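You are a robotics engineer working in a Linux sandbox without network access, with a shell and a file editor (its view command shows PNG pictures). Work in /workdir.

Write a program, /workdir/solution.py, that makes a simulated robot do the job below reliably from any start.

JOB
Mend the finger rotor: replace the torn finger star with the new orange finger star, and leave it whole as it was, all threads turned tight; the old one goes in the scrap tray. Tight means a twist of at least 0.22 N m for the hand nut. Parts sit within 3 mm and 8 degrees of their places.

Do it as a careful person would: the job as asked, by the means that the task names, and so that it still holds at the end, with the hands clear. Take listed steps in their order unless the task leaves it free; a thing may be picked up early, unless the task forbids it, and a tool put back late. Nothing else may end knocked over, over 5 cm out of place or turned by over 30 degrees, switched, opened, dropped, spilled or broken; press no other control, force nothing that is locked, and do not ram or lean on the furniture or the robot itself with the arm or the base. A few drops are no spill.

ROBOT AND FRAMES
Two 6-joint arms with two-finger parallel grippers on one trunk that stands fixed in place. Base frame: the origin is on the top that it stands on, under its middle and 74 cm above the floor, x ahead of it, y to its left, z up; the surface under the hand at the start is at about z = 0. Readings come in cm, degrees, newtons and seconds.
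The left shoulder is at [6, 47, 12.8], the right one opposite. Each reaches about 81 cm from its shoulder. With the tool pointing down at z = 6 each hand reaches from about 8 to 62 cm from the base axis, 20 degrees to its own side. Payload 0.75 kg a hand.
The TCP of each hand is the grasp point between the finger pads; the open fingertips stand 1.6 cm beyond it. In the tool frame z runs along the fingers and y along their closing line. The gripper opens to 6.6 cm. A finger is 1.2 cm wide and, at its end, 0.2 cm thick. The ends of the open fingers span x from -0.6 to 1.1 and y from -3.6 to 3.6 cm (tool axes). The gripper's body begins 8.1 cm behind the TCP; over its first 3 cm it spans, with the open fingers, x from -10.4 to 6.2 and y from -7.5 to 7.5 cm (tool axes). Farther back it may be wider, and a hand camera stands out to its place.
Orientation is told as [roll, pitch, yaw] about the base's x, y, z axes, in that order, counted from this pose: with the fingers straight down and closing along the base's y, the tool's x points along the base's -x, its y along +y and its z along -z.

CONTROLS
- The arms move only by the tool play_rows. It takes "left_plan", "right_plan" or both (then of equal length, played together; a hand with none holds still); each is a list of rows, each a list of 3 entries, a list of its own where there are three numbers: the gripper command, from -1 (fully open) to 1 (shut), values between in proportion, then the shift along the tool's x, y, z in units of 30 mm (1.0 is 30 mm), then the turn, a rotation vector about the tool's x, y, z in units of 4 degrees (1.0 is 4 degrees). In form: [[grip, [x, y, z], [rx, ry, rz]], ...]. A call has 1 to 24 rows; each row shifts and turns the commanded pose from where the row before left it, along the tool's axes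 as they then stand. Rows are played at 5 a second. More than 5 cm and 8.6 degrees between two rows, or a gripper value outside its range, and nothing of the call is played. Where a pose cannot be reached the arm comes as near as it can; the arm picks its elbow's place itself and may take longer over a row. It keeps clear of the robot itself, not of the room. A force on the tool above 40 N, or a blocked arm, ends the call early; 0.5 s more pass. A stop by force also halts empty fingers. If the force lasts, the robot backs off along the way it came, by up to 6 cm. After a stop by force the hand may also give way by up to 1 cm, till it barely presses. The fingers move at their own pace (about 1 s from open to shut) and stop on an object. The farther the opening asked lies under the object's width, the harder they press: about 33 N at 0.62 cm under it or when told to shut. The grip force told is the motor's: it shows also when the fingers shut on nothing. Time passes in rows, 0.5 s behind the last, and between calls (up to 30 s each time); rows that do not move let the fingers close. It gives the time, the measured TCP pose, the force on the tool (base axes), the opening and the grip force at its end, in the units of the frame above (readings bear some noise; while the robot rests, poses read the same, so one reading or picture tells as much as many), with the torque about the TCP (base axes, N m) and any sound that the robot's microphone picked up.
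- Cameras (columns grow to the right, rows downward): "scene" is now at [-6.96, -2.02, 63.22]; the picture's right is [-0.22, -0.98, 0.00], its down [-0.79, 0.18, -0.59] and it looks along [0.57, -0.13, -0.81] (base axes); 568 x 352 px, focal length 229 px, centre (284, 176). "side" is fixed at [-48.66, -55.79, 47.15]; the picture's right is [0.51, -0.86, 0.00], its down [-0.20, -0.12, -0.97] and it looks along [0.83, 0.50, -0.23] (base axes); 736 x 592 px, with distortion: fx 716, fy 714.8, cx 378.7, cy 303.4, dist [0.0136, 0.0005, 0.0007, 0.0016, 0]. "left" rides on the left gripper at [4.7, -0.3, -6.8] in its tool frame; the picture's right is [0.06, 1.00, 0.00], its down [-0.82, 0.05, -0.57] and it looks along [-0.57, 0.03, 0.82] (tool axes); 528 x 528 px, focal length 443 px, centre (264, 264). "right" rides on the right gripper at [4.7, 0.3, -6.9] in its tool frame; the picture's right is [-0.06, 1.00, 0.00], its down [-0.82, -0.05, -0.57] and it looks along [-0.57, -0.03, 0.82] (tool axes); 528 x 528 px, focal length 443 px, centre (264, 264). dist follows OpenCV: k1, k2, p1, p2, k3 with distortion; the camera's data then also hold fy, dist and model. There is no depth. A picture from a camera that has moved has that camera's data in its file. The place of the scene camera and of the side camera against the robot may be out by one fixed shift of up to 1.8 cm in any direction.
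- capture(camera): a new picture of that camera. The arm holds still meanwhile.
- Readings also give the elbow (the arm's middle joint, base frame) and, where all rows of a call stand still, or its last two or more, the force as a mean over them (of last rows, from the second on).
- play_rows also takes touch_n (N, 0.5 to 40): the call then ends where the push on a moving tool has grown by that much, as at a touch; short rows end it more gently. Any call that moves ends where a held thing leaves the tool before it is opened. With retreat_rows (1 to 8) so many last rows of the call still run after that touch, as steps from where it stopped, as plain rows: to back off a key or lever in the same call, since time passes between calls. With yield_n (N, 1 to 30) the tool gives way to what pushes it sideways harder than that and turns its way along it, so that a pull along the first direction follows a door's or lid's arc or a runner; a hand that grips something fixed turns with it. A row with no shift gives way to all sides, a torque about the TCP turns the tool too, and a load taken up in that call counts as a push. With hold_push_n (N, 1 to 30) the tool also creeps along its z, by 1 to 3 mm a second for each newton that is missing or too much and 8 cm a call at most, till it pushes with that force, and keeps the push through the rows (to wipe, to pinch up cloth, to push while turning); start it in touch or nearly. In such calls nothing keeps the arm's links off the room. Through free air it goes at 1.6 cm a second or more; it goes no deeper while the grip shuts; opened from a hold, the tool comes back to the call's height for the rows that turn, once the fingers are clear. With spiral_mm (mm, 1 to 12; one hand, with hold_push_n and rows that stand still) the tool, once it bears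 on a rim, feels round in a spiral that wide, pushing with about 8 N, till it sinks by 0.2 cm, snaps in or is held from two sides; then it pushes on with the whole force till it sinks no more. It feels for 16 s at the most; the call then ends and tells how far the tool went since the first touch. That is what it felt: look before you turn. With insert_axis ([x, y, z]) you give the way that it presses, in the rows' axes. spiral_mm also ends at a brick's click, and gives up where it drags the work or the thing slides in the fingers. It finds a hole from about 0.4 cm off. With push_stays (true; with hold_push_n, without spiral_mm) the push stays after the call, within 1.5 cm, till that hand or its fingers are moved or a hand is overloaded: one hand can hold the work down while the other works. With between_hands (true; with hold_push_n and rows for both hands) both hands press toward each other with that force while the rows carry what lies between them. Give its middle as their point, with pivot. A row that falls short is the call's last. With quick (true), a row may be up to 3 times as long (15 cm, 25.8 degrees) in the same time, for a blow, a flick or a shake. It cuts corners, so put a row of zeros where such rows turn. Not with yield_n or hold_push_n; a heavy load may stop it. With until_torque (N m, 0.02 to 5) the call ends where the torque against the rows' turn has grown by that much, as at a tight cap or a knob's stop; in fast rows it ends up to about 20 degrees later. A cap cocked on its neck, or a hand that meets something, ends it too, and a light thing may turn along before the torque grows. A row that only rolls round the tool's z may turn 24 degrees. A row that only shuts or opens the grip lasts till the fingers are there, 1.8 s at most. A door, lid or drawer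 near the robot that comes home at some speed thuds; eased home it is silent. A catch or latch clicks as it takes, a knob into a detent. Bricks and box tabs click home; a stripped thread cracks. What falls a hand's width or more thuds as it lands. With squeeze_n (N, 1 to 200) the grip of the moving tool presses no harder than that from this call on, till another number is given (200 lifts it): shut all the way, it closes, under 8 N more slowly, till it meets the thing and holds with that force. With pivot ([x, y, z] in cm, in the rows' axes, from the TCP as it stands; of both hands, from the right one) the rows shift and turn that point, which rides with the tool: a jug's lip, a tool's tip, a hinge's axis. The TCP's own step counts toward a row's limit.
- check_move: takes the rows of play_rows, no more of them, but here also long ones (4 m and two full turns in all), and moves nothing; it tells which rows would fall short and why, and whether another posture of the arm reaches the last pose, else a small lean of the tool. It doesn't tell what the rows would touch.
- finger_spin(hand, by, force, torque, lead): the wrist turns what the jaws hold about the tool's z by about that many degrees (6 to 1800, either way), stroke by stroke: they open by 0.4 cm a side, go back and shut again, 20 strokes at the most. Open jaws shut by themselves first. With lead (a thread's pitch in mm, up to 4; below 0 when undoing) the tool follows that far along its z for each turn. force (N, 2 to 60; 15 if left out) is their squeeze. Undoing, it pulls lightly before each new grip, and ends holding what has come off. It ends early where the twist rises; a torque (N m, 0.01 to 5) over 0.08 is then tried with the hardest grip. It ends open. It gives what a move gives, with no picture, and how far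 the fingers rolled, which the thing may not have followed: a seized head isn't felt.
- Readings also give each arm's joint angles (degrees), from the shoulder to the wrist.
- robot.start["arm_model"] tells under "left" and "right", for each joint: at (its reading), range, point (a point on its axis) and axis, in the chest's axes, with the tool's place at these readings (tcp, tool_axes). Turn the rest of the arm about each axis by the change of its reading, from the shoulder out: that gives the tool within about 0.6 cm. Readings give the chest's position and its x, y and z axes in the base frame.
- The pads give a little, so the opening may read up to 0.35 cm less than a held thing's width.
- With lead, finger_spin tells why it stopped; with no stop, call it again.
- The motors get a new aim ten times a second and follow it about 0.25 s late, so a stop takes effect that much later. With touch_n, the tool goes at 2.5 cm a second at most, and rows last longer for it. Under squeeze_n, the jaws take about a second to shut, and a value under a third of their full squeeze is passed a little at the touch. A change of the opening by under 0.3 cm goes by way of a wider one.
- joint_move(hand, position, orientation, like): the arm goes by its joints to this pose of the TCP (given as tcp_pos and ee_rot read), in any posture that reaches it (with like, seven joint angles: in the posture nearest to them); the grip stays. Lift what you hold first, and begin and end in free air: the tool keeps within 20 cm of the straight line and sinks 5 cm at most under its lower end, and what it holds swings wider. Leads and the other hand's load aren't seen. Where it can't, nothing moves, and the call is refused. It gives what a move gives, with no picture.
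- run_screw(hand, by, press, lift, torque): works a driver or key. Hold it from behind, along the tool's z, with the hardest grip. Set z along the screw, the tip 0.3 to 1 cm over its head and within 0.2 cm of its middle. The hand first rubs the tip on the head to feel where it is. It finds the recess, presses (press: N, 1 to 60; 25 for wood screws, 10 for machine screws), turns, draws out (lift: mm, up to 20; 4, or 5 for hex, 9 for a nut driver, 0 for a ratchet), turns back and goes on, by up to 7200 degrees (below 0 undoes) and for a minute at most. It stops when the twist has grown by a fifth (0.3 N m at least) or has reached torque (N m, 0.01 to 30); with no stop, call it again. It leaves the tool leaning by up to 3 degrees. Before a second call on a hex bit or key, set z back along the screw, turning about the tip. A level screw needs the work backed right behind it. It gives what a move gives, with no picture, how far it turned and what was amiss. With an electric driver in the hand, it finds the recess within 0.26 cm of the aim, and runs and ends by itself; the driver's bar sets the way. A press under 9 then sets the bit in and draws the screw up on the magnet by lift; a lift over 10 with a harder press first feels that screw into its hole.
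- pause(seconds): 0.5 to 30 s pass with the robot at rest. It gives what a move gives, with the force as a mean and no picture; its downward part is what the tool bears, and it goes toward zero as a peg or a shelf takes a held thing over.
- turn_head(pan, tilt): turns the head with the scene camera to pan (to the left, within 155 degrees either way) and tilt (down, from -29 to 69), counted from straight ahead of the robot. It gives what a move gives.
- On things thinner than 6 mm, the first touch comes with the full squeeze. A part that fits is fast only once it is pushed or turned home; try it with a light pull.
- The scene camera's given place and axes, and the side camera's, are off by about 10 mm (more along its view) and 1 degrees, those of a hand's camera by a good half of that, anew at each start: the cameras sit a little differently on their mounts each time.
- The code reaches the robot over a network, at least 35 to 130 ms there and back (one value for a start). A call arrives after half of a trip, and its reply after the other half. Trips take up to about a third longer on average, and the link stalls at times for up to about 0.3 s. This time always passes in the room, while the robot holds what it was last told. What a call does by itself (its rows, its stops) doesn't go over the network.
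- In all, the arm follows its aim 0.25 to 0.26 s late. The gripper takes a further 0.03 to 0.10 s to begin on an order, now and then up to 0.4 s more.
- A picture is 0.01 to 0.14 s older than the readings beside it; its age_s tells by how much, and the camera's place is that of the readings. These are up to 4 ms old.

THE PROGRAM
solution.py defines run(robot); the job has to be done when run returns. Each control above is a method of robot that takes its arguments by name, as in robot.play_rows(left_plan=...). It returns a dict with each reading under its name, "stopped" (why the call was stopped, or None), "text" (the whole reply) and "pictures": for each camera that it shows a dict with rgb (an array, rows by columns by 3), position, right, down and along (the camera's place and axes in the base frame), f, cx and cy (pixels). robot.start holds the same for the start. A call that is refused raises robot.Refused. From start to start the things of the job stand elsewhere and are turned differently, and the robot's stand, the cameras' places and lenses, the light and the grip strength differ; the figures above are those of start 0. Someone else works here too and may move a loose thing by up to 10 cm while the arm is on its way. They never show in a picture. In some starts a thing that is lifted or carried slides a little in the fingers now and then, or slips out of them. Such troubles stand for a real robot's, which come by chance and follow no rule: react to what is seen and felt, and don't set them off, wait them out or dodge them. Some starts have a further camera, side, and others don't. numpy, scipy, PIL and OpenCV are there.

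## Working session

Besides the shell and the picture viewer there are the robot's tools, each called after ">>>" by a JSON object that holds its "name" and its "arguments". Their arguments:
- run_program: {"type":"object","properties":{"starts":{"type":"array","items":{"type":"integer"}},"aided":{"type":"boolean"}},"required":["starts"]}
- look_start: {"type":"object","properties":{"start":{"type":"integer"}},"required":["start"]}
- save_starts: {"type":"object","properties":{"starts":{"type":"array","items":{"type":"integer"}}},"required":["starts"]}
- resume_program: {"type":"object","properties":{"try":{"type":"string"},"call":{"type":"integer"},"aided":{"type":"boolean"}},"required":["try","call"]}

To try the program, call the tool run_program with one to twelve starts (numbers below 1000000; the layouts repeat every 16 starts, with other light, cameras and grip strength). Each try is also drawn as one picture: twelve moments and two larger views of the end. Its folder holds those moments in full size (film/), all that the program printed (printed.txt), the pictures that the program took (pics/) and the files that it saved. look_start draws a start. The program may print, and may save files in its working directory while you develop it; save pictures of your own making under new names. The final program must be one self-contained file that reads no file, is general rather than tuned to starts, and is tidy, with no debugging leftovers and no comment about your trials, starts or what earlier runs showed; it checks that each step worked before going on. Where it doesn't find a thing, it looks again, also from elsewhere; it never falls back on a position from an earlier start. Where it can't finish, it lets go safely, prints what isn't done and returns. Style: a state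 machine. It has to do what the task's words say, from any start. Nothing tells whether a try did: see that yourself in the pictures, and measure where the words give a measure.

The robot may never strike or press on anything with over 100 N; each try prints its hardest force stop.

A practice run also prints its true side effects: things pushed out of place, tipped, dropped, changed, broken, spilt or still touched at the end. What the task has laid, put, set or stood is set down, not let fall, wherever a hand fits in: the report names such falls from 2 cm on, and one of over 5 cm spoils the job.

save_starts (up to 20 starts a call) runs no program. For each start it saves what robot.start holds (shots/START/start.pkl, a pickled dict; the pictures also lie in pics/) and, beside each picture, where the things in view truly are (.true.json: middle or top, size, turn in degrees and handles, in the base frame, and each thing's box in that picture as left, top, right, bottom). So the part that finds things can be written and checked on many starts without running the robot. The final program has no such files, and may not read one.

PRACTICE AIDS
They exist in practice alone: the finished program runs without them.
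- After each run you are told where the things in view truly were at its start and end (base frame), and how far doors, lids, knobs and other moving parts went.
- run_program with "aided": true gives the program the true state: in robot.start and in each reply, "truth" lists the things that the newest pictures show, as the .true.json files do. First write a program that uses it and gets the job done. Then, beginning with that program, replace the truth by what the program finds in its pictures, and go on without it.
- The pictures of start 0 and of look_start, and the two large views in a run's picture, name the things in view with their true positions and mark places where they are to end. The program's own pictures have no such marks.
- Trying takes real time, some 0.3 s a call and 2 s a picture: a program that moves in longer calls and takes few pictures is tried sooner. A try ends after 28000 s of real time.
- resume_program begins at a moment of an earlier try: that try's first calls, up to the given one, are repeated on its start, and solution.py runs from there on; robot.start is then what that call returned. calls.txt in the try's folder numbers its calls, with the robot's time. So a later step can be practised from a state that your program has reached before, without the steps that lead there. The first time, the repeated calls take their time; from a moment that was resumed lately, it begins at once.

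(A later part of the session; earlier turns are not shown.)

```bash
cd /workdir && cat src/p4_arm.py
```

```text
# -------------------------------------------------------------------- arms

class Trouble(Exception):
    """A step did not work."""


class Chain:
    """The kinematics of one arm, as the robot's own model gives them."""

    def __init__(self, start, side):
        model = start["arm_model"][side]
        self.moving = [k for k, (low, high) in enumerate(model["range"]) if high > low]
        chest = pose(start["chest position"], Rotation.from_matrix(np.array(start["chest axes"]).T).as_matrix())
        self.rest = np.radians(model["at"])[self.moving]
        self.limits = np.radians(model["range"])[self.moving]
        self.limits[4, 0] = 12 * DEG  # a straight wrist cannot follow a path
        self.points = apply(chest, model["point"])[self.moving]
        self.axes = unit(np.array(model["axis"])[self.moving]) @ chest[:3, :3].T
        self.tool = chest @ pose(model["tcp"], Rotation.from_matrix(np.array(model["tool_axes"]).T).as_matrix())
        self.shoulder = self.points[1]
        self.upper, self.fore, self.hand = (np.linalg.norm(b - a) for a, b in (
            self.points[[1, 2]], self.points[[2, 4]], (self.points[4], self.tool[:3, 3])))
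        self.rest_angles = self.planar(self.tool)

    def forward(self, q):
        """The tool's pose and the Jacobian at the joint angles q."""
        T, points, axes = np.eye(4), [], []
        for point, axis, R in zip(self.points, self.axes, turn(self.axes * (q - self.rest)[:, None])):
            points.append(apply(T, point))
            axes.append(T[:3, :3] @ axis)
            T = T @ pose(point - R @ point, R)
        T = T @ self.tool
        return T, np.c_[np.cross(axes, T[:3, 3] - np.array(points)), axes].T

    def planar(self, T):
        """Joint angles for a tool that points about down, each up to a constant; None out of reach."""
        upper, fore = self.upper, self.fore
        wrist = T[:3, 3] - self.hand * T[:3, 2] - self.shoulder
        reach = np.linalg.norm(wrist)
        if reach > upper + fore - 0.3 or np.hypot(*wrist[:2]) < 12:
            return None
        bearing = np.arctan2(wrist[1], wrist[0])
        bend = np.arccos((reach ** 2 - upper ** 2 - fore ** 2) / (2 * upper * fore))
        lean = np.arccos(wrist[2] / reach) - np.arctan2(fore * np.sin(bend), upper + fore * np.cos(bend))
        pitch = np.arctan2(T[:3, 2] @ heading(bearing), T[2, 2]) % (2 * np.pi)
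        return np.array([bearing * np.sign(self.axes[0, 2]), lean, bend, 0, pitch - lean - bend,
                         (yaw_of(T) - bearing) * np.sign(self.axes[5, 2])])

    def guess(self, T, margin=4 * DEG):
        """Joint angles near those of the pose; None where the arm cannot take it."""
        angles = self.planar(T)
        if angles is None:
            return None
        q = wrap(self.rest + angles - self.rest_angles)
        if abs(T[:3, 2] @ heading(self.bearing(T[:3, 3]) + np.pi / 2)) > 0.05:
            q = self.solve(T, q)
        return q if ((q > self.limits[:, 0] + margin) & (q < self.limits[:, 1] - margin)).all() else None

    def bearing(self, p):
        return np.arctan2(*(p - self.shoulder)[1::-1])

    def ceiling(self, T):
        """The greatest height to which the tool can be raised from the pose."""
        hand = self.hand * T[:3, 2]
        room = (self.upper + self.fore - 0.9) ** 2 - np.square((T[:3, 3] - hand - self.shoulder)[:2]).sum()
        return self.shoulder[2] + np.sqrt(room) + hand[2] if room > 0 else -np.inf

    def bones(self, T):
        """The shoulder, the elbow, the wrist and the TCP."""
        wrist = T[:3, 3] - self.hand * T[:3, 2]
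        way, reach = unit(wrist - self.shoulder), np.linalg.norm(wrist - self.shoulder)
        along = min((reach ** 2 + self.upper ** 2 - self.fore ** 2) / (2 * reach), self.upper)
        elbow = self.shoulder + along * way + np.sqrt(self.upper ** 2 - along ** 2) * unit(UP - way[2] * way)
        return np.array([self.shoulder, elbow, wrist, T[:3, 3]])

    def solve(self, T, q):
        for _ in range(20):
            now, J = self.forward(q)
            error = difference(T, now)
            if np.abs(error).max() < 1e-4:
                break
            step = np.linalg.solve(J.T @ J + 1e-6 * np.eye(6), J.T @ error)
            q = q + step * min(1, 0.3 / np.abs(step).max())
        return q


class Arm:
    """One arm, moved in true poses.

    The joints' zero errors and the camera's mount come from the calibration. Friction gives each
    joint a dead band; its aim within that band is tracked, and the slack is taken up ahead of a move.
    """
    DEAD_BAND = np.array([0.17, 1.1, 0.42, 0.2, 0.3, 0.33]) * DEG
    STIFFNESS = np.array([1.5, 1.6, 2.9, 0.25, 0.75, 0.12]) / DEG
    FELT_SHARE = np.array([0.3, 0.45, 0.4, 0, 0.3, 0])
    FELT_BIAS = np.array([0, -0.3, 0, 0, 0, 0]) * DEG
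    FULL_OPENING = 6.6

    def __init__(self, robot, side):
        self.robot, self.side, self.chain = robot, side, Chain(robot.start, side)
        self.note(robot.start)
        self.zero_error, self.aim, self.grip = np.zeros(6), self.q, -1.0
        self.told_mount = inv(self.chain.forward(self.q)[0]) @ Picture.told_pose(robot.start["pictures"][side])
        self.mount = self.told_mount
        self.load = self.in_hand = self.stance = self.gripped_width = None

    def note(self, reply):
        """Take in the readings of a reply."""
        side, self.reply = self.side, reply
        axes = Rotation.from_euler("xyz", reply[side + "_ee_rot"], degrees=True).as_matrix() @ TOOL_DOWN
        angles = np.radians(reply[side + "_joint angles"])[self.chain.moving]
        self.q = self.chain.solve(pose(reply[side + "_tcp_pos"], axes), angles)
        self.opening = reply[side + "_width"]
        self.force, self.torque = (np.array(reply[side + name]) for name in ("_ft_force", "_ft_torque"))

    def felt_slack(self):
        """How far the joints' aims lie from their angles, judged by the motors' torques."""
        T, J = self.chain.forward(self.q)
        at_wrist = J[:3, :3] + np.cross(J[3:, :3].T, -self.chain.hand * T[:3, 2]).T
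        return -np.r_[self.force @ at_wrist / 100, self.torque @ J[3:, 3:]] / self.STIFFNESS - self.FELT_BIAS

    def take_as_free(self):
        """An arm that touches nothing is within the dead bands of its aims."""
        tracked, felt = np.clip([self.aim - self.q, self.felt_slack()], -self.DEAD_BAND, self.DEAD_BAND)
        self.aim = self.q + tracked + self.FELT_SHARE * (felt - tracked)

    def command_for(self, aim):
        """The pose to command so that the joints, which sag under the arm's weight, take this aim."""
        shoulder, _, wrist, _ = self.chain.bones(self.chain.forward(aim)[0])
        sag = np.array([0, 0.15 + 0.023 * np.hypot(*(wrist - shoulder)[:2]), 0.4, 0, 0, 0]) * DEG
        return self.chain.forward(aim - sag)[0]

    @property
    def tool(self):
        return self.chain.forward(self.q + self.zero_error)[0]

    @property
    def carried(self):
        """The pose of the load."""
        return self.tool @ self.in_hand

    @property
    def jaws(self):
        return [(jaws(self.opening), self.tool)]

    @property
    def blockers(self):
        """What the hand and its load hide from the camera."""
        return self.jaws + ([(KINDS[self.load].shapes, self.carried)] if self.load else [])

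    def reaches(self, T):
        return T[2, 3] <= self.chain.ceiling(T) and self.chain.guess(T) is not None

    def joints_for(self, T):
        q = self.chain.guess(T, margin=0)
        if q is None:
            raise Trouble(f"the {self.side} arm cannot reach {np.round(T[:3, 3], 1)}")
        return self.chain.solve(T, q) - self.zero_error

    def look(self):
        shot = self.robot.capture(camera=self.side)["pictures"][self.side]
        return Picture(shot, self.tool @ self.mount)

    def still(self, rows):
        return [[self.grip, [0, 0, 0], [0, 0, 0]]] * rows

    def play(self, rows, **options):
        """Gives why the call was stopped, if so."""
        self.note(self.robot.play_rows(**{self.side + "_plan": rows}, **options))
        if self.reply["stopped"]:
            self.aim = self.q + self.felt_slack()
        return self.reply["stopped"]

    def take_aims(self, aims, rest):
        """Give the joints these aims in turn, then stand still for some rows."""
        rows, commands = [], [self.command_for(aim) for aim in [self.aim] + aims]
        for A, B in zip(commands, commands[1:]):
            step = difference(inv(A) @ B, pose())
            n = int(np.ceil(max(np.linalg.norm(step[:3]) / 4.9, np.linalg.norm(step[3:]) / (8.4 * DEG), 1e-6)))
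            rows += [[self.grip, (step[:3] / 3 / n).tolist(), (step[3:] / (4 * DEG) / n).tolist()]] * n
        rows += self.still(rest)
        self.aim = aims[-1]
        for k in range(0, len(rows), 24):
            if self.play(rows[k:k + 24]):
                raise Trouble(f"the {self.side} arm was {self.reply['stopped']}")

    def drive(self, path):
        """Take the joints through a list of angles, one row each."""
        aims, slack = [], self.aim - self.q
        for last, q in zip([self.q] + path, path):
            slack = np.clip(slack + (q - last) * self.DEAD_BAND / (0.02 * DEG), -self.DEAD_BAND, self.DEAD_BAND)
            aims.append(q + slack)
        self.take_aims(aims, rest=1)
        self.take_as_free()

    def move(self, T, step=3.5):
        """Go straight to the pose, by so much a row."""
        here, goal = self.tool, self.joints_for(T)
        distance = np.linalg.norm(T[:3, 3] - here[:3, 3])
        some = [self.chain.forward(self.q + (goal - self.q) * u)[0] for u in np.linspace(0, 1, 5)]
        swing = sum(np.linalg.norm(difference(A, B)[3:]) for A, B in zip(some, some[1:]))
        n = int(np.ceil(max(distance / step, swing / (7.2 * DEG), 1e-6)))
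        path = []
        for u in np.arange(1, n + 1) / n:
            q = self.q + (goal - self.q) * u + self.zero_error
            on_line = pose(here[:3, 3] + (T[:3, 3] - here[:3, 3]) * u, self.chain.forward(q)[0][:3, :3])
            path.append(self.chain.solve(on_line, q) - self.zero_error)
        self.drive(path)

    def glide(self, poses):
        """Go through closely spaced poses, leaving out those that a row can span."""
        kept = [self.tool]
        for T, following in zip(poses, poses[1:]):
            step = difference(following, kept[-1])
            if np.linalg.norm(step[:3]) > 3.5 or np.linalg.norm(step[3:]) > 7.5 * DEG:
                kept.append(T)
        self.drive([self.joints_for(T) for T in kept[1:] + poses[-1:]])

    def settle(self, T, tolerance, ahead, tries=8):
        """Creep up on the pose until the point so far ahead of the TCP is within the tolerance.

        Joints that have little to do are left at rest, and the others make up for them.
        """
        target = T @ pose(ahead * UP)
        for _ in range(tries):
            now, J = self.chain.forward(self.q + self.zero_error)
            error = difference(target, now @ pose(ahead * UP)) / tolerance
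            if np.abs(error).max() <= 1:
                return
            J[:3] += np.cross(J[3:].T, ahead * now[:3, 2]).T
            J /= tolerance[:, None]
            free, step = list(range(6)), np.linalg.solve(J, error)
            for joint in (1, 2, 5, 0, 3, 4):
                fewer = [k for k in free if k != joint]
                trial = np.zeros(6)
                trial[fewer] = np.linalg.lstsq(J[:, fewer], error, rcond=None)[0] if fewer else []
                if np.abs(error - J @ trial).max() < 0.6:
                    free, step = fewer, trial
            self.drive([self.q + step])

    def bear(self, push):
        """Bear down with so many newtons (below zero: pull up), by the shoulder alone. Gives the rise."""
        height, slack = self.tool[2, 3], np.zeros(6)
        lever = -self.chain.forward(self.q)[1][2, 1] / 100
        slack[1] = np.sign(push) * self.DEAD_BAND[1] + push * lever / self.STIFFNESS[1]
        self.take_aims([self.q + slack], rest=2)
        return self.tool[2, 3] - height

    def carry_to(self, height, step):
        """Take the load straight up or down till its underside is at this height."""
        self.move(shifted(self.tool, (height - self.carried[2, 3]) * UP), step)

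    def touch_down(self, height):
        """Bear down lightly till the load stands at about this height, and take the push off again."""
        for _ in range(4):
            if self.bear(3) > -0.1 or self.carried[2, 3] < height + 0.05:
                break
        self.bear(0)

    def roll_room(self, way):
        """How far the hand can still turn that way, with its sign."""
        return self.chain.limits[5, int(way > 0)] - way * 12 * DEG - self.q[5]

    def roll(self, angle, step=24 * DEG, **options):
        """Turn the hand about its own axis, anticlockwise as seen from above. Gives why it stopped early, if so."""
        n = int(np.ceil(abs(angle) / step))
        for k in range(0, n, 24):
            rows = [[self.grip, [0, 0, 0], [0, 0, float(-angle / n / (4 * DEG))]]] * min(24, n - k)
            self.aim = self.aim + np.eye(6)[5] * angle / n * len(rows)
            if self.play(rows, **options):
                break
        return self.reply["stopped"] if n else None

    def set_jaws(self, opening):
        self.grip = float(np.clip(1 - 2 * opening / self.FULL_OPENING, -1, 1))
        self.play(self.still(1))

    def open_jaws(self, opening):
        self.set_jaws(opening)
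        self.take_as_free()

    def shut_jaws(self, width):
        """Grip something so wide with the full squeeze, yet keep the jaws off the shaft should it slip out."""
        self.gripped_width = width
        self.set_jaws(width - 1.3)

    @property
    def holds(self):
        """Whether the jaws stand at about the width of what they were shut on."""
        return abs(self.opening - self.gripped_width) < 0.75


class Calibration:
    """Joint zero errors, camera mounts and the rotor's pose, from pictures of the jaws and the rotor."""
    PRIOR = np.r_[np.array([1.2, 0.6, 0.6, 2.5, 2.0, 2.5]) * DEG, spread(0.7, 0.7, 0.4, 0.4)]

    def __init__(self, arms, rotor):
        self.arms, self.rough_rotor, self.rotor = arms, rotor, rotor
        self.x, self.sights = np.zeros(3 + 12 * len(arms)), []

    def unpack(self, x, arm):
        own = x[3 + 12 * self.arms.index(arm):][:12]
        rotor = self.rough_rotor @ upright((x[0], x[1], 0), x[2])
        return rotor, own[:6], arm.told_mount @ twist(own[6:])

    def add_jaws(self, arm, picture):
        """Gives whether the picture shows the arm's jaws well enough to learn from."""
        picture = picture.taken_from(arm.told_mount)
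        found = fit_mount(picture, arm.opening)
        dbg('jaws q %.2f' % found.quality)  #D
        if found.quality > 0.8:
            self.add(arm, picture, found)
        return found.quality > 0.8

    def add_rotor(self, arm, picture, is_first):
        """Gives whether the picture shows the rotor well enough to learn from. An arm's first view may be far off."""
        model, T = rotor_model(TORN), self.rotor
        if is_first:
            _, T = sweep(picture, model, T, grid(span(8, 0.5), span(8, 0.5), span(2, 2)), span(12, 4) * DEG, 3)
        found = fit(picture, model, T, spread(2, 2, 4, 6), (20, 14, 10, 7, 5, 3, 2, 2), arm.jaws, 12)
        dbg('view q %.2f' % found.quality, found.count, d6(found.pose, self.rotor))  #D
        if found.quality > 0.6:
            self.add(arm, picture, found, 12)
        return found.quality > 0.6

    def add(self, arm, picture, found, height=None):
        """Add a fit of the rotor (about the point so high on its axis), or of the jaws."""
        floor = spread(0.01, 0.01, 0.1, 0.1) if height is None else spread(0.03, 0.03, 0.08, 0.08)
        weight = np.linalg.inv(np.linalg.cholesky(found.covariance + np.diag(floor ** 2)))
        self.sights.append((arm, arm.q, inv(picture.camera) @ found.pose, height, weight))
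        self.x = least_squares(self.misfit, self.x, loss="soft_l1", f_scale=3, max_nfev=12).x
        for each in self.arms:
            self.rotor, each.zero_error, each.mount = self.unpack(self.x, each)

    def misfit(self, x):
        rows = [x / np.r_[3, 3, 10 * DEG, np.tile(self.PRIOR, len(self.arms))]]
        for arm, q, seen, height, weight in self.sights:
            rotor, zero_error, mount = self.unpack(x, arm)
            if height is None:
                rows.append(weight @ difference(mount @ seen, pose()))
            else:
                camera, up = arm.chain.forward(q + zero_error)[0] @ mount, pose(height * UP)
                rows.append(weight @ difference(camera @ seen @ up, rotor @ up))
        return np.concatenate(rows)
```

```bash
cd /workdir && cat src/p5_bench.py
```

```text
# -------------------------------------------------------------------- bench

STAR_REACH, FINGER_WIDTH = 7.9, 1.0
PITCHES, TIPPING_PITCH = (0, -15, 15, -27, 27, -36, 36), 40


def fingers_of(kind):
    return [shape for shape in kind.shapes if isinstance(shape, Rod)]


def posts_of(model):
    """Upright cylinders (x, y, radius, top) that stand for a model."""
    rows = []
    for shapes, T in model:
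        for shape in shapes:
            if isinstance(shape, Rod):
                rows += [(x, y, 0.6, z + 0.55) for x, y, z in apply(T, shape.spine(np.linspace(2.6, 7.1, 5)))]
                continue
            middle = shape.corners.mean(0)
            radius = np.linalg.norm(shape.corners - middle, axis=1).max()
            if radius < 3:
                x, y, z = apply(T, np.r_[middle, (shape.low + shape.high) / 2])
                half, sine = (shape.high - shape.low) / 2, np.sin(tilt_of(T))
                rows.append((x, y, radius + half * sine, z + half * abs(T[2, 2]) + radius * sine))
            else:
                rim = np.vstack([shape.rim(shape.corners)[0][::2], shape.corners])
                rows += [(x, y, 0.2, z) for x, y, z in apply(T, shape.lifted(rim, shape.high))]
    return np.array(rows)


def leaflet_posts(T):
    """Upright cylinders that stand for the leaflet, which leans back from its lower edge."""
    foot = grid(np.arange(0, LEAFLET_DEPTH + 1, 2.0), span(LEAFLET_WIDTH / 2, 2.1), [0.0])
    tops = np.minimum(LEAFLET_SLOPE * (foot[:, 0] + 1.5), LEAFLET_HEIGHT)
    return np.c_[apply(T, foot)[:, :2], np.full(len(foot), 2.2), tops]


def balls_of(kind):
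    """Balls (x, y, z, radius) round the underside of a part."""
    body = kind.shapes[0]
    rim = Prism.lifted(circle(np.linalg.norm(body.corners, axis=1).max() - 0.5, 12), 0.5)
    fingers = [rod.spine(np.linspace(2.6, 7.1, 5)) for rod in fingers_of(kind)]
    points = np.vstack([rim, 0.5 * UP] + fingers)
    return np.c_[points, np.full(len(points), 0.55)]


@functools.lru_cache
def hand_balls(opening):
    """Balls round a gripper's fingers, camera and body, in its tool frame."""
    rows = []
    for up in np.linspace(0.15, 9.7, 9):
        xs = np.linspace(Jaw.FAR - Jaw.FAR_SLOPE * up, Jaw.NEAR + Jaw.NEAR_SLOPE * up, 2 + int(up / 3))
        ys = opening / 2 + np.array([Jaw.INNER_SLOPE * up, Jaw.THICK + Jaw.OUTER_SLOPE * up])
        rows.append(grid(xs, np.r_[ys, -ys], [Jaw.TIP - up], [0.15]))
    rows.append(grid(np.linspace(3.5, 7.5, 3), np.linspace(-2, 2, 3), [-5.7], [1.0]))
    rows.append(grid(np.linspace(-9.4, 5.2, 9), np.linspace(-6.5, 6.5, 8), [-9.1], [1.0]))
    return np.vstack(rows + [grid([0], [0], [-14, -17, -20], [4.5])])


def moved_balls(T, balls):
    return np.c_[apply(T, balls[:, :3]), balls[:, 3]]


def around(T, obstacles):
    """Which obstacles are near enough to matter to a hand in the pose T."""
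    return np.linalg.norm(obstacles[:, :2] - T[:2, 3], axis=1) - obstacles[:, 2] < 28


def open_for(name):
    return min(KINDS[name].width + 2.0, Arm.FULL_OPENING)


def grips_at(sites, height, opening, pitches):
    """The tool poses with the fingertips so high over these sites, pitched by so many degrees."""
    balls = hand_balls(opening)
    pitched = [pose(height * UP, turn((0, pitch * DEG, 0))) @ tool_down(Jaw.TIP * UP, 0) for pitch in pitches]
    return [site @ S for S in pitched if (apply(S, balls[:, :3])[:, 2] > balls[:, 3]).all() for site in sites]


def body_grips(name, T, pitches=PITCHES):
    """The tool poses in which the jaws take a part that lies so across its body."""
    kind, p = KINDS[name], T[:3, 3]
    height, yaws = kind.pinch, yaw_of(T) + np.arange(0, 360, 60 if kind.hexed else 30) * DEG
    if stance_of(T) != UPRIGHT:
        x, y, z = apply(T, (kind.shapes[0].low + kind.shapes[0].high) / 2 * UP)
        p, height = (x, y, 0), z - 0.3
    if stance_of(T) == ON_EDGE:
        yaws = np.arctan2(T[1, 2], T[0, 2]) + np.arange(0, 360, 90) * DEG
    return grips_at([upright(p, yaw) for yaw in yaws], height, open_for(name), pitches)


def tipping_grips(name, T):
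    """The tool poses from which a swing of the hand brings a tumbled part a quarter turn nearer to upright."""
    return [grip for grip in body_grips(name, T, [TIPPING_PITCH]) if grip[:3, 0] @ T[:3, 2] < -0.5]


def finger_grips(name, T):
    """The tool poses in which the jaws take a star that lies so by a finger, with its hub in the camera's view."""
    places = [apply(T, rod.spine(5.8)) - Rod.HEIGHT * UP for rod in fingers_of(KINDS[name]) if rod.is_whole]
    sites = [upright(p, np.arctan2(*(T[:3, 3] - p)[1::-1])) for p in places]
    return grips_at(sites, 0.4, open_for(name), PITCHES)


def width_in(name, in_hand):
    """How wide a part is between the jaws: across a finger, from face to face or across its body."""
    if np.hypot(*middle_of(name, in_hand)[:2]) > Rod.STUB:
        return FINGER_WIDTH
    return KINDS[name].height if abs(in_hand[1, 2]) > 0.8 else KINDS[name].width


def ways_to_grip(name, T):
    """The kinds of grips that suit a part which lies so, best first."""
    if not is_star(name):
        return [body_grips] if stance_of(T) == UPRIGHT else [tipping_grips, body_grips]
    if stance_of(T) != UPRIGHT:
        return [finger_grips]
    return [body_grips, finger_grips] if tilt_of(T) < 7 * DEG else [finger_grips, body_grips]


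def room_at(points, obstacles):
    """How far each point is from the nearest obstacle, seen from above."""
    return (np.linalg.norm(points[:, None, :2] - obstacles[:, :2], axis=2) - obstacles[:, 2]).min(1)


class Bench:
    """What is known of the things on the table, and the room that they leave the hands."""
    CELLS = grid(np.arange(0, 62, 1.5), np.arange(-58, 58, 1.5), [0.0])

    def __init__(self, arms):
        self.arms, self.stack = arms, list(TORN)
        self.loose = {}  # the poses of the parts on the table; None for one that is missing
        self.last_seen = {}
        self.rotor = self.tray = self.leaflet = None
        self.cluttered = np.zeros(len(self.CELLS), bool)

    def note_part(self, name, T):
        self.loose[name] = self.last_seen[name] = T
        self.cluttered &= np.linalg.norm(self.CELLS - T[:3, 3], axis=1) > KINDS[name].radius + 4.5

    def lose(self, name, T):
        """Note that a part, last known to be at T, has yet to be seen again."""
        self.loose[name], self.last_seen[name] = None, T

    def is_vacant(self, T, name):
        """Whether a part seen at T cannot be the rotor, the robot or another part that is known."""
        taken = [(S, 3) for other, S in self.loose.items() if other != name and S is not None]
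        taken += [(self.rotor, 6), (pose(), 6)] + [(pose(arm.chain.shoulder), 13) for arm in self.arms]
        return all(apart(T, S) > radius for S, radius in taken)

    def is_at_rotor(self, T):
        """Whether a part lying at T may reach over the rotor's foot."""
        return apart(T, self.rotor) < 13

    def tumbled(self, name, T):
        """The ways in which a part that fell may have come to rest near T, as groups of like poses."""
        kind, p = KINDS[name], T[:3, 3] * (1, 1, 0)
        sides = (0,) if kind.tint == PALE else (0, np.pi)
        groups = [[resting(name, p, turn(yaw_of(T) * UP) @ turn((side, 0, 0)))] for side in sides]
        if self.is_at_rotor(T):  # with one side up on its foot
            axis = np.cross(UP, unit(p - self.rotor[:3, 3]))
            groups += [[twist(np.r_[0.65 * kind.radius * tilt * UP, tilt * axis], p) @ S]
                       for S, in groups for tilt in (10 * DEG, 20 * DEG)]
        if not is_star(name):
            groups.append([resting(name, p, turn(yaw * DEG * UP) @ turn((0, 90 * DEG, 0))) for yaw in range(0, 360, 12)])
        return groups

    def in_tray(self, name):
        T = self.loose.get(name)
        return T is not None and apart(T, self.tray) < 4.5 and middle_of(name, T)[2] < TRAY_FLOOR + 2.2

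    def model(self, *left_out):
        """The known things."""
        things = placed(rotor_model(self.stack) + [(SHAFT, pose())], self.rotor)
        things += [(KINDS[name].shapes, T) for name, T in self.loose.items() if name not in left_out and T is not None]
        return things + ([] if self.tray is None else [(TRAY, self.tray)])

    def posts(self, *left_out):
        trunk = [(0, 0, 5.5, 10), (0, 0, 3.5, 60)]
        shoulders = [(*arm.chain.shoulder[:2], *size) for arm in self.arms for size in ((13, 3), (9, 15))]
        leaflet = [] if self.leaflet is None else [leaflet_posts(self.leaflet)]
        return np.vstack([trunk, shoulders, posts_of(self.model(*left_out))] + leaflet)

    def obstacles(self, *left_out):
        """The known things, and whatever else was seen on the table."""
        top = LEAFLET_HEIGHT if self.leaflet is None else 9
        return np.vstack([self.posts(*left_out), self.CELLS[self.cluttered][:, [0, 1, 2, 2]] + (0, 0, 0.7, top)])

    def map_clutter(self, picture):
        """Note where the picture shows something other than bare table and known things."""
        balls = [(x, y, z, radius + 2) for x, y, radius, top in self.posts() if top < 30
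                 for z in np.arange(0, top + 1, 2.0)]
        balls.append((*self.tray[:3, 3], 0.6 * TRAY_SIDE))
        for arm in self.arms:
            bones = arm.chain.bones(arm.tool)
            balls += [(*p, 9) for a, b in zip(bones, bones[1:]) for p in np.linspace(a, b, 10)]
        grey = cv2.GaussianBlur(picture.rgb.mean(2), (0, 0), 1)
        busy = (np.hypot(*np.gradient(grey)) > 0.035) | (picture.tint != PALE)
        pixels = picture.project(self.CELLS)
        seen = picture.lookup(1 - blots(picture, np.array(balls)), pixels) > 0
        self.cluttered[seen] = picture.lookup(cv2.dilate(busy.astype(np.uint8), np.ones((3, 3))), pixels)[seen] > 0

    @staticmethod
    def encounters(arm, T, opening, obstacles, laden=False):
        """For each ball round the hand in the pose T and each obstacle near it: the gap between them
        as seen from above, and how far the hand would have to rise for the ball to pass over."""
        _, elbow, wrist, _ = arm.chain.bones(T)
        balls = [moved_balls(T, hand_balls(round(opening, 1))), np.c_[np.linspace(wrist, elbow, 7), np.full(7, 4.0)]]
        if laden:
            balls.append(moved_balls(T @ arm.in_hand, balls_of(KINDS[arm.load])))
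        x, y, z, radius = np.vstack(balls).T[:, :, None]
        ox, oy, width, top = obstacles[around(T, obstacles)].T
        return np.hypot(x - ox, y - oy) - radius - width, top - z + radius

    def elbow_room(self, arm, T, opening, obstacles):
        """How near the hand in this pose comes to anything that it does not pass over."""
        gap, rise = self.encounters(arm, T, opening, obstacles)
        return gap[rise > -0.8].min(initial=9)

    def ratings(self, arm, poses, opening, obstacles, retreat=5.5 * UP):
        """For each pose of the hand: high for room, an upright hand and little turning; -inf if it will not do."""
        rated = np.full(len(poses), -np.inf)
        for k, T in enumerate(poses):
            if arm.reaches(T) and arm.reaches(shifted(T, retreat)):
                places = [T, shifted(T, retreat * (1, 1, 0))] if retreat[:2].any() else [T]
                room, roll = min(self.elbow_room(arm, S, opening, obstacles) for S in places), arm.chain.guess(T)[5]
                if room > 0.3:
                    rated[k] = (min(room, 3) + 5 * min(room - 1.3, 0) - 0.2 * abs(roll - arm.q[5]) - 0.2 * abs(roll)
                                - np.linalg.norm(lean_of(T)) / (6 * DEG))
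        return rated

    def way_out(self, name, T):
        """The shift that gets a part lying at T out from under the rotor's fingers, past other things if it can."""
        radius, away = KINDS[name].radius, (T - self.rotor)[:3, 3] * (1, 1, 0)
        needed = STAR_REACH + radius + 0.4
        if np.linalg.norm(away) >= needed:
            return np.zeros(3)
        ways = needed * turn(np.outer(span(45, 15) * DEG, UP)) @ unit(away) - away
        obstacles = self.obstacles(name)
        room = room_at(T[:3, 3] + ways, obstacles[obstacles[:, 3] > 1.3]) - radius
        return ways[np.argmax(room.clip(max=0) - 0.3 * np.linalg.norm(ways, axis=1))]

    def best_grip(self, arm, name, T, *left_out, grips=None):
        """The best of the grips in which the arm can take the part lying at T, with its rating."""
        poses, obstacles = (grips or ways_to_grip(name, T)[0])(name, T), self.obstacles(name, *left_out)
        rated = self.ratings(arm, poses, open_for(name), obstacles, self.way_out(name, T) + 5.5 * UP)
        return (rated.max(), poses[rated.argmax()]) if poses else (-np.inf, None)

    def in_the_way(self, name):
        """The loose part that keeps the hands from this one."""
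        for other, arm in itertools.product(self.loose, self.arms):
            if np.isfinite(self.best_grip(arm, name, self.loose[name], other)[0]):
                return other
        self.lose(name, self.loose[name])
        raise Trouble(f"no hand can get at the {name}")

    def route(self, arm, goal):
        """Poses that take the hand across to over the goal, as low as things allow; or None."""
        start, obstacles = arm.tool, self.obstacles()
        a, b = start[:3, 3], goal[:3, 3]
        # what the hand is close to already, and cannot rise over, must not bar its way out
        gap, rise = self.encounters(arm, start, arm.opening, obstacles, bool(arm.load))
        gap = np.where(a[2] + rise + 0.3 > arm.chain.ceiling(start), gap, np.inf).min(0)
        obstacles[around(start, obstacles), 2] -= (0.6 - gap).clip(min=0)
        rolled = (arm.chain.guess(goal, margin=0)[5] - arm.q[5]) * np.sign(arm.chain.axes[5, 2])
        about = rolled + arm.chain.bearing(b) - arm.chain.bearing(a)
        swing = about + wrap(yaw_of(goal) - yaw_of(start) - about)
        tipping = lean_of(goal) - lean_of(start)
        lowest = 4 + Jaw.TIP + (KINDS[arm.load].pinch if arm.load else 0)
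        aside = np.cross(UP, unit((b - a) * (1, 1, 0)))
        for margin, bow, turning in itertools.product((1.8, 0.3), (0, 8, -8, 16, -16), ((0, 1), (0.5, 1), (0, 0.5))):
            length = apart(start, goal) + 2 * abs(bow)
            turns = np.hypot(swing, np.linalg.norm(tipping)) / np.ptp(turning)
            u = np.linspace(0, 1, 2 + int(max(length / 1.5, turns / (7 * DEG))))
            points = a + np.outer(u, b - a) + np.outer(bow * np.sin(np.pi * u), aside)
            poses = [tool_down(p, yaw_of(start) + swing * k, lean_of(start) + tipping * k)
                     for p, k in zip(points, np.interp(u, turning, (0, 1)))]
            ceiling = np.array([arm.chain.ceiling(T) for T in poses])
            if ceiling.min() < min(lowest, a[2] - 0.5):
                continue
            floor = points[:, 2] + [rise[gap < margin].max(initial=-99) + min(margin, 1.5) for gap, rise in (
                self.encounters(arm, T, arm.opening, obstacles, bool(arm.load)) for T in poses)]
            ramp = (floor - 1.5 * (np.abs(u - u[:, None]) * max(length, 6) - 1.5).clip(min=0)).max(1)
            heights = np.minimum(np.maximum(np.maximum(ramp, points[:, 2]), lowest), ceiling)
            poses = [at_height(T, z) for T, z in zip(poses, heights)]
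            if (floor <= ceiling).all() and all(arm.chain.guess(T, margin=0) is not None for T in poses):
                return poses
        return None

    def can_go(self, arm, T):
        return (arm.reaches(T) and self.elbow_room(arm, T, arm.opening, self.obstacles()) > 1.5
                and self.route(arm, T) is not None)

    def travel(self, arm, goal):
        poses = self.route(arm, goal) if arm.reaches(goal) else None
        if poses is None:
            raise Trouble(f"the {arm.side} hand has no free way to {np.round(goal[:3, 3], 1)}")
        if poses[0][2, 3] > arm.tool[2, 3] + 0.3:
            arm.move(poses[0], step=2)
        arm.glide(poses[1:])
        if poses[-1][2, 3] > goal[2, 3] + 0.05:
            arm.move(goal, step=2.5)

    def best_stand(self, giver, taker, p):
        """The best pose for the giver's load at the point p, for the taker to fetch it from; with its rating."""
        name, obstacles = giver.load, self.obstacles()
        axes = tilted(pose(R=TOOL_DOWN) @ giver.in_hand, giver.stance * 90 * DEG)
        stands = [resting(name, p, turn(yaw * DEG * UP) @ axes) for yaw in range(0, 360, 15)]
        rated = self.ratings(giver, [T @ inv(giver.in_hand) for T in stands], open_for(name), obstacles)
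        if taker and rated.max() > -np.inf:
            unlike = stands[:4] if giver.stance == UPRIGHT else stands
            fetching = np.resize([self.best_grip(taker, name, T)[0] for T in unlike], len(stands))
            rated = np.minimum(rated, fetching) + 0.2 * rated
        return rated.max(), stands[rated.argmax()]

    def free_stand(self, giver, taker, near):
        """A pose on bare table for the giver's load, from which the taker can fetch it; with its rating."""
        kind, obstacles = KINDS[giver.load], self.obstacles()
        spots = grid(np.arange(2, 56.0), np.arange(-44, 45.0), [0.0])
        far = {arm: np.linalg.norm((spots - arm.chain.shoulder)[:, :2], axis=1) for arm in self.arms}
        stretch = np.maximum(far[giver], far[taker])
        room = room_at(spots, obstacles) - kind.radius
        room[np.abs(apply(inv(self.tray), spots)).max(1) < TRAY_SIDE / 2] = -1
        cost = np.linalg.norm(spots - near, axis=1) + 12 * ((2.5 if kind.radius > 7 else 7.5) - room).clip(min=0)
        cost += 8 * (stretch - 57).clip(min=0)
        if giver is taker:  # keep out of the strip that both arms reach
            cost += 3 * (66 + kind.radius - np.maximum(*far.values())).clip(min=0)
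        cost[(room < 0.8) | (stretch > 66)] = np.inf
        best = (-np.inf, None)
        for _ in range(12):
            if np.isinf(cost.min()) or best[0] > 1.5:
                break
            p = spots[cost.argmin()]
            best = max(best, self.best_stand(giver, taker, p), key=lambda rated: rated[0])
            cost[np.linalg.norm(spots - p, axis=1) < 2.5] = np.inf
        return best
```

```bash
cd /workdir && sed -n 1,330p src/p6_job.py
```

```text
# ---------------------------------------------------------------------- job

ROUGH, FINE = spread(0.15, 0.2, 1.0, 1.5), spread(0.07, 0.25, 0.6, 1.0)
LYING, LEANING = spread(0.6, 0.15, 1, 6), spread(0.6, 0.5, 5, 6)
NUT = "hand nut"
TIGHTENING, ENOUGH_TIGHTENING = 0.45, 0.33  # N m as read, which includes the wrist's own friction
CLEAR_OF_SHAFT = SHAFT_TOP + 4.7
MOST_STEPS, MOST_TROUBLES = 200, 14
HEAD_POSES = ((0, 60), (-25, 55), (25, 55))

# Views of the rotor: the TCP's distance from it, its height, and its heading against the arm's own.
TOURS = {"right": ((16, 25, 0), (22, 11, 10), (8.5, 24.5, -45), (11, 24.5, 50)),
         "left": ((16, 25, 0), (22, 11, -20), (7, 25, -80), (5, 24.5, 95), (6, 25, 7))}
SPARE_VIEWS = ((22, 15, 0), (14, 24, -25), (14, 24, 30))


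def view_of(arm, T, distance, height, aside_deg):
    """A pose of the hand from which its camera looks toward T."""
    yaw = arm.chain.bearing(T[:3, 3]) + aside_deg * DEG
    return at_height(tool_down(T[:3, 3] - distance * heading(yaw), yaw), height)


def measure(picture, name, T, sigma, blockers=()):
    """The fit of a part that lies about so."""
    kind, yaws = KINDS[name], {NUT: (0, -20, 20), "torn star": (0, -60, 60)}.get(name, (0,))
    return best_fit(fit(picture, [(kind.shapes, pose())], T @ upright((0, 0, 0), yaw * DEG), sigma,
                        (14, 10, 7, 5, 3, 2, 2), blockers, kind.height / 2) for yaw in yaws)


def nearest(poses, T):
    """Of the poses the one that is turned and shifted least against T, if there is one."""
    return min(poses, key=lambda S: np.linalg.norm(difference(S, T) / spread(1, 1, 3, 3)), default=None)


def sits_askew(arm):
    """Whether the load is too far out of line with the hand to go on the shaft."""
    most_offset, most_tilt = (0.4, 4.5) if arm.load == NUT else (0.9, 7)
    return np.hypot(*arm.in_hand[:2, 3]) > most_offset or tilt_of(arm.in_hand) < (180 - most_tilt) * DEG


class Job:
    """The state machine. Each state is a method that gives the next one."""

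    def __init__(self, robot):
        self.robot, self.left, self.right = robot, Arm(robot, "left"), Arm(robot, "right")
        self.arms = [self.left, self.right]
        self.bench, self.scene_error = Bench(self.arms), pose()
        self.arm = self.part = None  # the arm at work, and the part that it deals with
        self.top_height = SEATS[NUT]  # of the underside of the top part on the shaft
        self.handed_over, self.troubled = set(), set()
        self.tight = self.needs_new_grip = False
        self.troubles = 0

    def run(self):
        state, steps = self.survey, 0
        while state and steps < MOST_STEPS and self.troubles < MOST_TROUBLES:
            state, steps = self.attempt(state), steps + 1
        if state:
            self.give_up()

    def attempt(self, state):
        dbg('STATE', state.__name__, self.part, self.arm and self.arm.side)  #D
        try:
            return state()
        except (Trouble, self.robot.Refused) as trouble:
            print(f"{state.__name__}: {trouble}")
            dbg('TROUBLE', trouble)  #D
            self.troubles += 1
            return self.recover

    def give_up(self):
        """Put down what the hand holds, stand clear and say what is left to do."""
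        bench = self.bench
        if bench.tray is not None:
            self.attempt(self.recover)
            if self.arm.load:
                self.attempt(self.park)
        if bench.rotor is not None:
            self.attempt(self.stand_aside)
        if self.arm and self.arm.load:
            self.attempt(self.abandon_load)
        undone = [f"the {name} is not on the rotor" for name in MENDED if name not in bench.stack]
        if not bench.in_tray("torn star"):
            undone.append("the torn star is not in the scrap tray")
        if not self.tight:
            undone.append(f"the {NUT} has not been turned tight")
        print("Not done:", "; ".join(undone) or "the last look over the table")

    # ---- seeing

    def overviews(self):
        """Pictures of the whole table, with the head turned one way after another."""
        for pan, tilt in HEAD_POSES:
            self.robot.turn_head(pan=pan, tilt=tilt)
            shot = self.robot.capture(camera="scene")["pictures"]["scene"]
            yield Picture(shot, self.scene_error @ Picture.told_pose(shot))

    def spot(self, what, finder):
        """What the finder makes of the first overview that shows the thing, and that picture."""
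        for picture in self.overviews():
            found = finder(picture)
            if found is not None:
                return found, picture
        raise Trouble(f"the {what} is not in sight")

    def look_over(self):
        """Stand both arms aside, and find the tray and whatever else stands about. Gives the picture."""
        bench = self.bench
        self.stand_aside()
        bench.tray, picture = self.spot("scrap tray", find_tray)
        bench.leaflet = find_leaflet(picture)
        bench.map_clutter(picture)
        dbg('look over', p6(bench.tray), bench.leaflet is not None and p6(bench.leaflet), bench.cluttered.sum())  #D
        return picture

    def sight_rotor(self, arm, picture):
        """The rotor's pose as this hand sees it."""
        bench = self.bench
        found = fit(picture, rotor_model(bench.stack), bench.rotor, spread(0.1, 0.1, 0.2, 0.3),
                    blockers=arm.blockers + [(SHAFT, bench.rotor)], height=17)
        dbg('rotor q %.2f' % found.quality, found.count, d6(found.pose @ pose(19 * UP), bench.rotor @ pose(19 * UP)))  #D
        return found.pose if found.quality > 0.5 else bench.rotor

    def sight_on_shaft(self, arm, name, heights):
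        """The pose of a part on the shaft, at about one of the heights, in a new picture of this hand; or None."""
        picture, rotor = arm.look(), self.bench.rotor
        blockers = arm.jaws + [(SHAFT, rotor)]
        found = best_fit(measure(picture, name, rotor @ pose(z * UP), spread(0.1, 0.4, 2, 4), blockers)
                         for z in heights)
        dbg('on shaft', name, 'q %.2f' % found.quality, found.count, d6(found.pose, rotor))  #D
        if found.quality < 0.45:
            return None
        return upright((*self.sight_rotor(arm, picture)[:2, 3], found.pose[2, 3]), yaw_of(found.pose))

    def find_on_shaft(self, name, heights, way=0):
        """Look for a part on the shaft from just over it, from a few sides if need be. Gives its pose, or None."""
        arm, bench = self.use(self.left), self.bench
        arm.open_jaws(open_for(name))
        for view in self.over_shaft([at_height(T, CLEAR_OF_SHAFT) for T in body_grips(name, bench.rotor, [0])], way)[:3]:
            bench.travel(arm, view)
            T = self.sight_on_shaft(arm, name, heights)
            if T is not None:
                return T
        return None

    def sight_on_table(self, arm, name, expected):
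        """The part's pose in a new picture of this hand, or None."""
        bench, picture = self.bench, arm.look()
        blockers = arm.jaws + placed(rotor_model(bench.stack) + [(SHAFT, pose())], bench.rotor)
        places = [expected] + [T for T in likely_places(picture, name, 2) if bench.is_vacant(T, name)]
        if bench.loose[name] is None:
            places += [sweep_edges(picture, KINDS[name].shapes, group, grid(span(2.4, 0.2), span(2.4, 0.2), [0]))
                       for T in places for group in bench.tumbled(name, T)]
        fits = [measure(picture, name, T, LYING if abs(wrap(tilt_of(T), 90 * DEG)) < 3 * DEG else LEANING, blockers)
                for T in places]
        dbg('on table', name, ['%d:%.2f/%d' % (tilt_of(f.pose) / DEG, f.quality, f.count) for f in fits if f.quality > 0.3], tr(name))  #D
        fits = [each for each in fits if each.quality > 0.5 and each.count > 30 and bench.is_vacant(each.pose, name)]
        bench.loose[name] = None
        if fits:
            found = max(fits, key=lambda each: each.count * (2 - 1 / each.quality) - 2 * apart(each.pose, expected))
            dbg('   at', middle_of(name, found.pose), 'tilt %.0f' % (tilt_of(found.pose) / DEG), 'q %.2f' % found.quality)  #D
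            bench.note_part(name, found.pose)
        return bench.loose[name]

    def look_toward(self, T):
        """Take a hand to where its camera sees this place on the table. Gives its arm, or None."""
        arms = sorted(self.arms, key=lambda arm: np.linalg.norm(arm.chain.shoulder - T[:3, 3]))
        for stance, aside, arm in itertools.product(((7, 14), (14, 25)), (0, 50, -50), arms):
            view = view_of(arm, T, *stance, aside)
            if self.bench.can_go(arm, view):
                self.bench.travel(self.use(arm), view)
                return arm
        return None

    def check_load(self, arm):
        """See how the load sits in the jaws, where it may have slid or swung. Gives the picture."""
        name = arm.load
        if not arm.holds:
            raise Trouble(f"the {name} is not in the jaws")
        picture, blockers, fits = arm.look(), arm.jaws + [(SHAFT, self.bench.rotor)], []
        for sunk, swing in ((0, 0), (0.7, 0), (0, 12), (0, -12), (0, 24), (0, -24)):
            T = arm.tool @ twist(np.array([0, 0, sunk, 0, swing * DEG, 0]), 1.2 * UP) @ arm.in_hand
            fits.append(measure(picture, name, T, spread(0.3, 0.3, 3, 3), blockers))
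            if fits[-1].quality > 0.6:
                break
        found = best_fit(fits)
        dbg('in hand', name, ['%.2f' % f.quality for f in fits], found.count, d6(found.pose, arm.carried), 'sits', (inv(arm.tool) @ found.pose)[:3, 3], '%.1f' % (np.linalg.norm(lean_of(inv(arm.tool) @ found.pose)) / DEG), tr(name))  #D
        if found.quality > 0.45:
            arm.in_hand = inv(arm.tool) @ found.pose
        self.needs_new_grip |= found.quality <= 0.45 or sits_askew(arm)
        return picture

    # ---- handling

    def rest(self, arm):
        T = tool_down((*(arm.chain.shoulder[:2] + (24, 0)), 28), 0)
        if apart(arm.tool, T) > 2:
            self.bench.travel(arm, T)

    def stand_aside(self):
        for arm in self.arms:
            self.rest(arm)

    def other(self, arm):
        return self.right if arm is self.left else self.left

    def use(self, arm):
        """Have this arm work, and the other one stand aside."""
        self.rest(self.other(arm))
        self.arm = arm
        return arm

    def over_shaft(self, poses, way=0):
        """The poses that the left hand can take; first those that need little turning, or can turn far that way."""
        arm = self.left
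        options = [(arm.chain.guess(T, margin=10 * DEG), T) for T in poses if arm.reaches(T)]
        options = [(way * q[5] if way else abs(q[5] - arm.q[5] / 2), T) for q, T in options if q is not None]
        if not options:
            raise Trouble("the left arm does not reach over the shaft")
        return [T for _, T in sorted(options, key=lambda option: option[0])]

    def close_on(self, arm, name, T):
        """Shut the jaws on the part, which lies at T."""
        arm.shut_jaws(width_in(name, inv(arm.tool) @ T))
        if not arm.holds:
            arm.open_jaws(open_for(name))
            raise Trouble(f"the jaws missed the {name}")
        arm.load, arm.in_hand, arm.stance, self.needs_new_grip = name, inv(arm.tool) @ T, stance_of(T), False

    def let_go(self, arm):
        """Open the jaws. Gives the pose of what they held."""
        name, T = arm.load, arm.carried
        arm.open_jaws(open_for(name))
        arm.load = None
        return T

    def grip_on_shaft(self, way=0):
        """Look at the top part on the shaft, and grip it with the left hand."""
        arm, name = self.left, self.bench.stack[-1]
        T = self.find_on_shaft(name, [self.top_height], way)
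        if T is None:
            raise Trouble(f"the {name} is not seen on the shaft")
        grip = tool_down(T[:3, 3] + (KINDS[name].pinch + Jaw.TIP) * UP, yaw_of(arm.tool))
        if is_star(name):
            grip = nearest(body_grips(name, T, [0]), grip)
        arm.move(grip, step=1.2)
        arm.settle(grip, ROUGH, Jaw.TIP)
        self.close_on(arm, name, T)
        return arm

    def fetch(self, arm, grip, grips):
        """Take the part from the table in that one of the grips, looking again on the way. False if it is not there."""
        bench, name = self.bench, self.part
        arm.open_jaws(open_for(name))
        bench.travel(arm, shifted(grip, 5.5 * UP))
        for rise in (2.6, 0):
            T = self.sight_on_table(arm, name, bench.loose[name])
            expected, grip = grip, None if T is None else nearest(grips(name, T), grip)
            if grip is None or apart(grip, expected) > 1.5:
                return False
            arm.move(shifted(grip, rise * UP), step=1.2)
        arm.settle(grip, ROUGH, Jaw.TIP)
        self.close_on(arm, name, T)
        arm.stance -= grips is tipping_grips
        way_out = bench.way_out(name, bench.loose.pop(name))
        if way_out.any():
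            arm.move(shifted(grip, 0.9 * UP), step=0.5)
            arm.move(shifted(grip, way_out + 0.9 * UP), step=0.8)
        arm.move(shifted(grip, way_out + 4 * UP), step=1.2)
        self.check_load(arm)
        return True

    def lift_off_shaft(self, arm):
        stack = self.bench.stack
        stack.pop()
        self.top_height = SEATS[stack[-1]] if stack else None
        arm.carry_to(SHAFT_TOP + 1.5, step=0.9)
        self.check_load(arm)

    def offer_to_shaft(self, arm, way=0):
        """Bring the load in line just over the shaft."""
        bench, name = self.bench, arm.load
        above = bench.rotor @ pose((SHAFT_TOP + 1.5) * UP)
        poses = [above @ upright((0, 0, 0), yaw * DEG) @ inv(arm.in_hand) for yaw in range(0, 360, 60)]
        T = self.over_shaft(poses, way)[0]
        turned = inv(above) @ T @ arm.in_hand
        bench.travel(arm, T)
        rotor = self.sight_rotor(arm, self.check_load(arm))
        if self.needs_new_grip:
            raise Trouble(f"the {name} has shifted in the jaws")
        T = shifted(rotor @ turned @ inv(arm.in_hand), (SHAFT_TOP + 0.5) * UP)
        arm.move(T, step=0.6)
        arm.settle(T, FINE, Jaw.TIP + KINDS[name].pinch + 0.5)
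        dbg('offered', d6(arm.carried, rotor))  #D

    def hover(self, arm, stand):
        """Carry the load to just over that pose."""
        self.bench.travel(arm, shifted(stand @ inv(arm.in_hand), 4.2 * UP))
        self.check_load(arm)

    def set_down(self, arm, stand):
        """Lower the load into that pose, let go and see that it stands there."""
        bench, name = self.bench, arm.load
        arm.move(shifted(stand @ inv(arm.in_hand), 0.7 * UP), step=1.0)
        dbg('lowered', d6(arm.carried, stand))  #D
        arm.touch_down(stand[2, 3])
        dbg('touched', d6(arm.carried, stand))  #D
        if arm.carried[2, 3] > stand[2, 3] + 1.3:
            raise Trouble(f"something is in the way of the {name}")
        T = at_height(self.let_go(arm), stand[2, 3])
        bench.note_part(name, T)
        arm.move(shifted(arm.tool, 5.5 * UP), step=2)
        if self.sight_on_table(arm, name, T) is None:
            raise Trouble(f"the {name} is not where it was set down")

    def abandon_load(self):
        """Take the load straight down till it meets whatever is under it, and let go."""
        arm, name = self.arm, self.arm.load
        try:
            while arm.carried[2, 3] > 0.2 and arm.bear(3) < -0.1:
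                arm.carry_to(max(arm.carried[2, 3] - 1, 0), step=0.5)
        finally:
            self.bench.note_part(name, self.let_go(arm))
        arm.move(shifted(arm.tool, 8 * UP), step=2)

    def turn_nut(self, arm, angle, step=24 * DEG, **options):
        """Turn the nut on its thread, anticlockwise if positive. Gives whether its torque stopped the turn."""
        start = arm.q[5]
```

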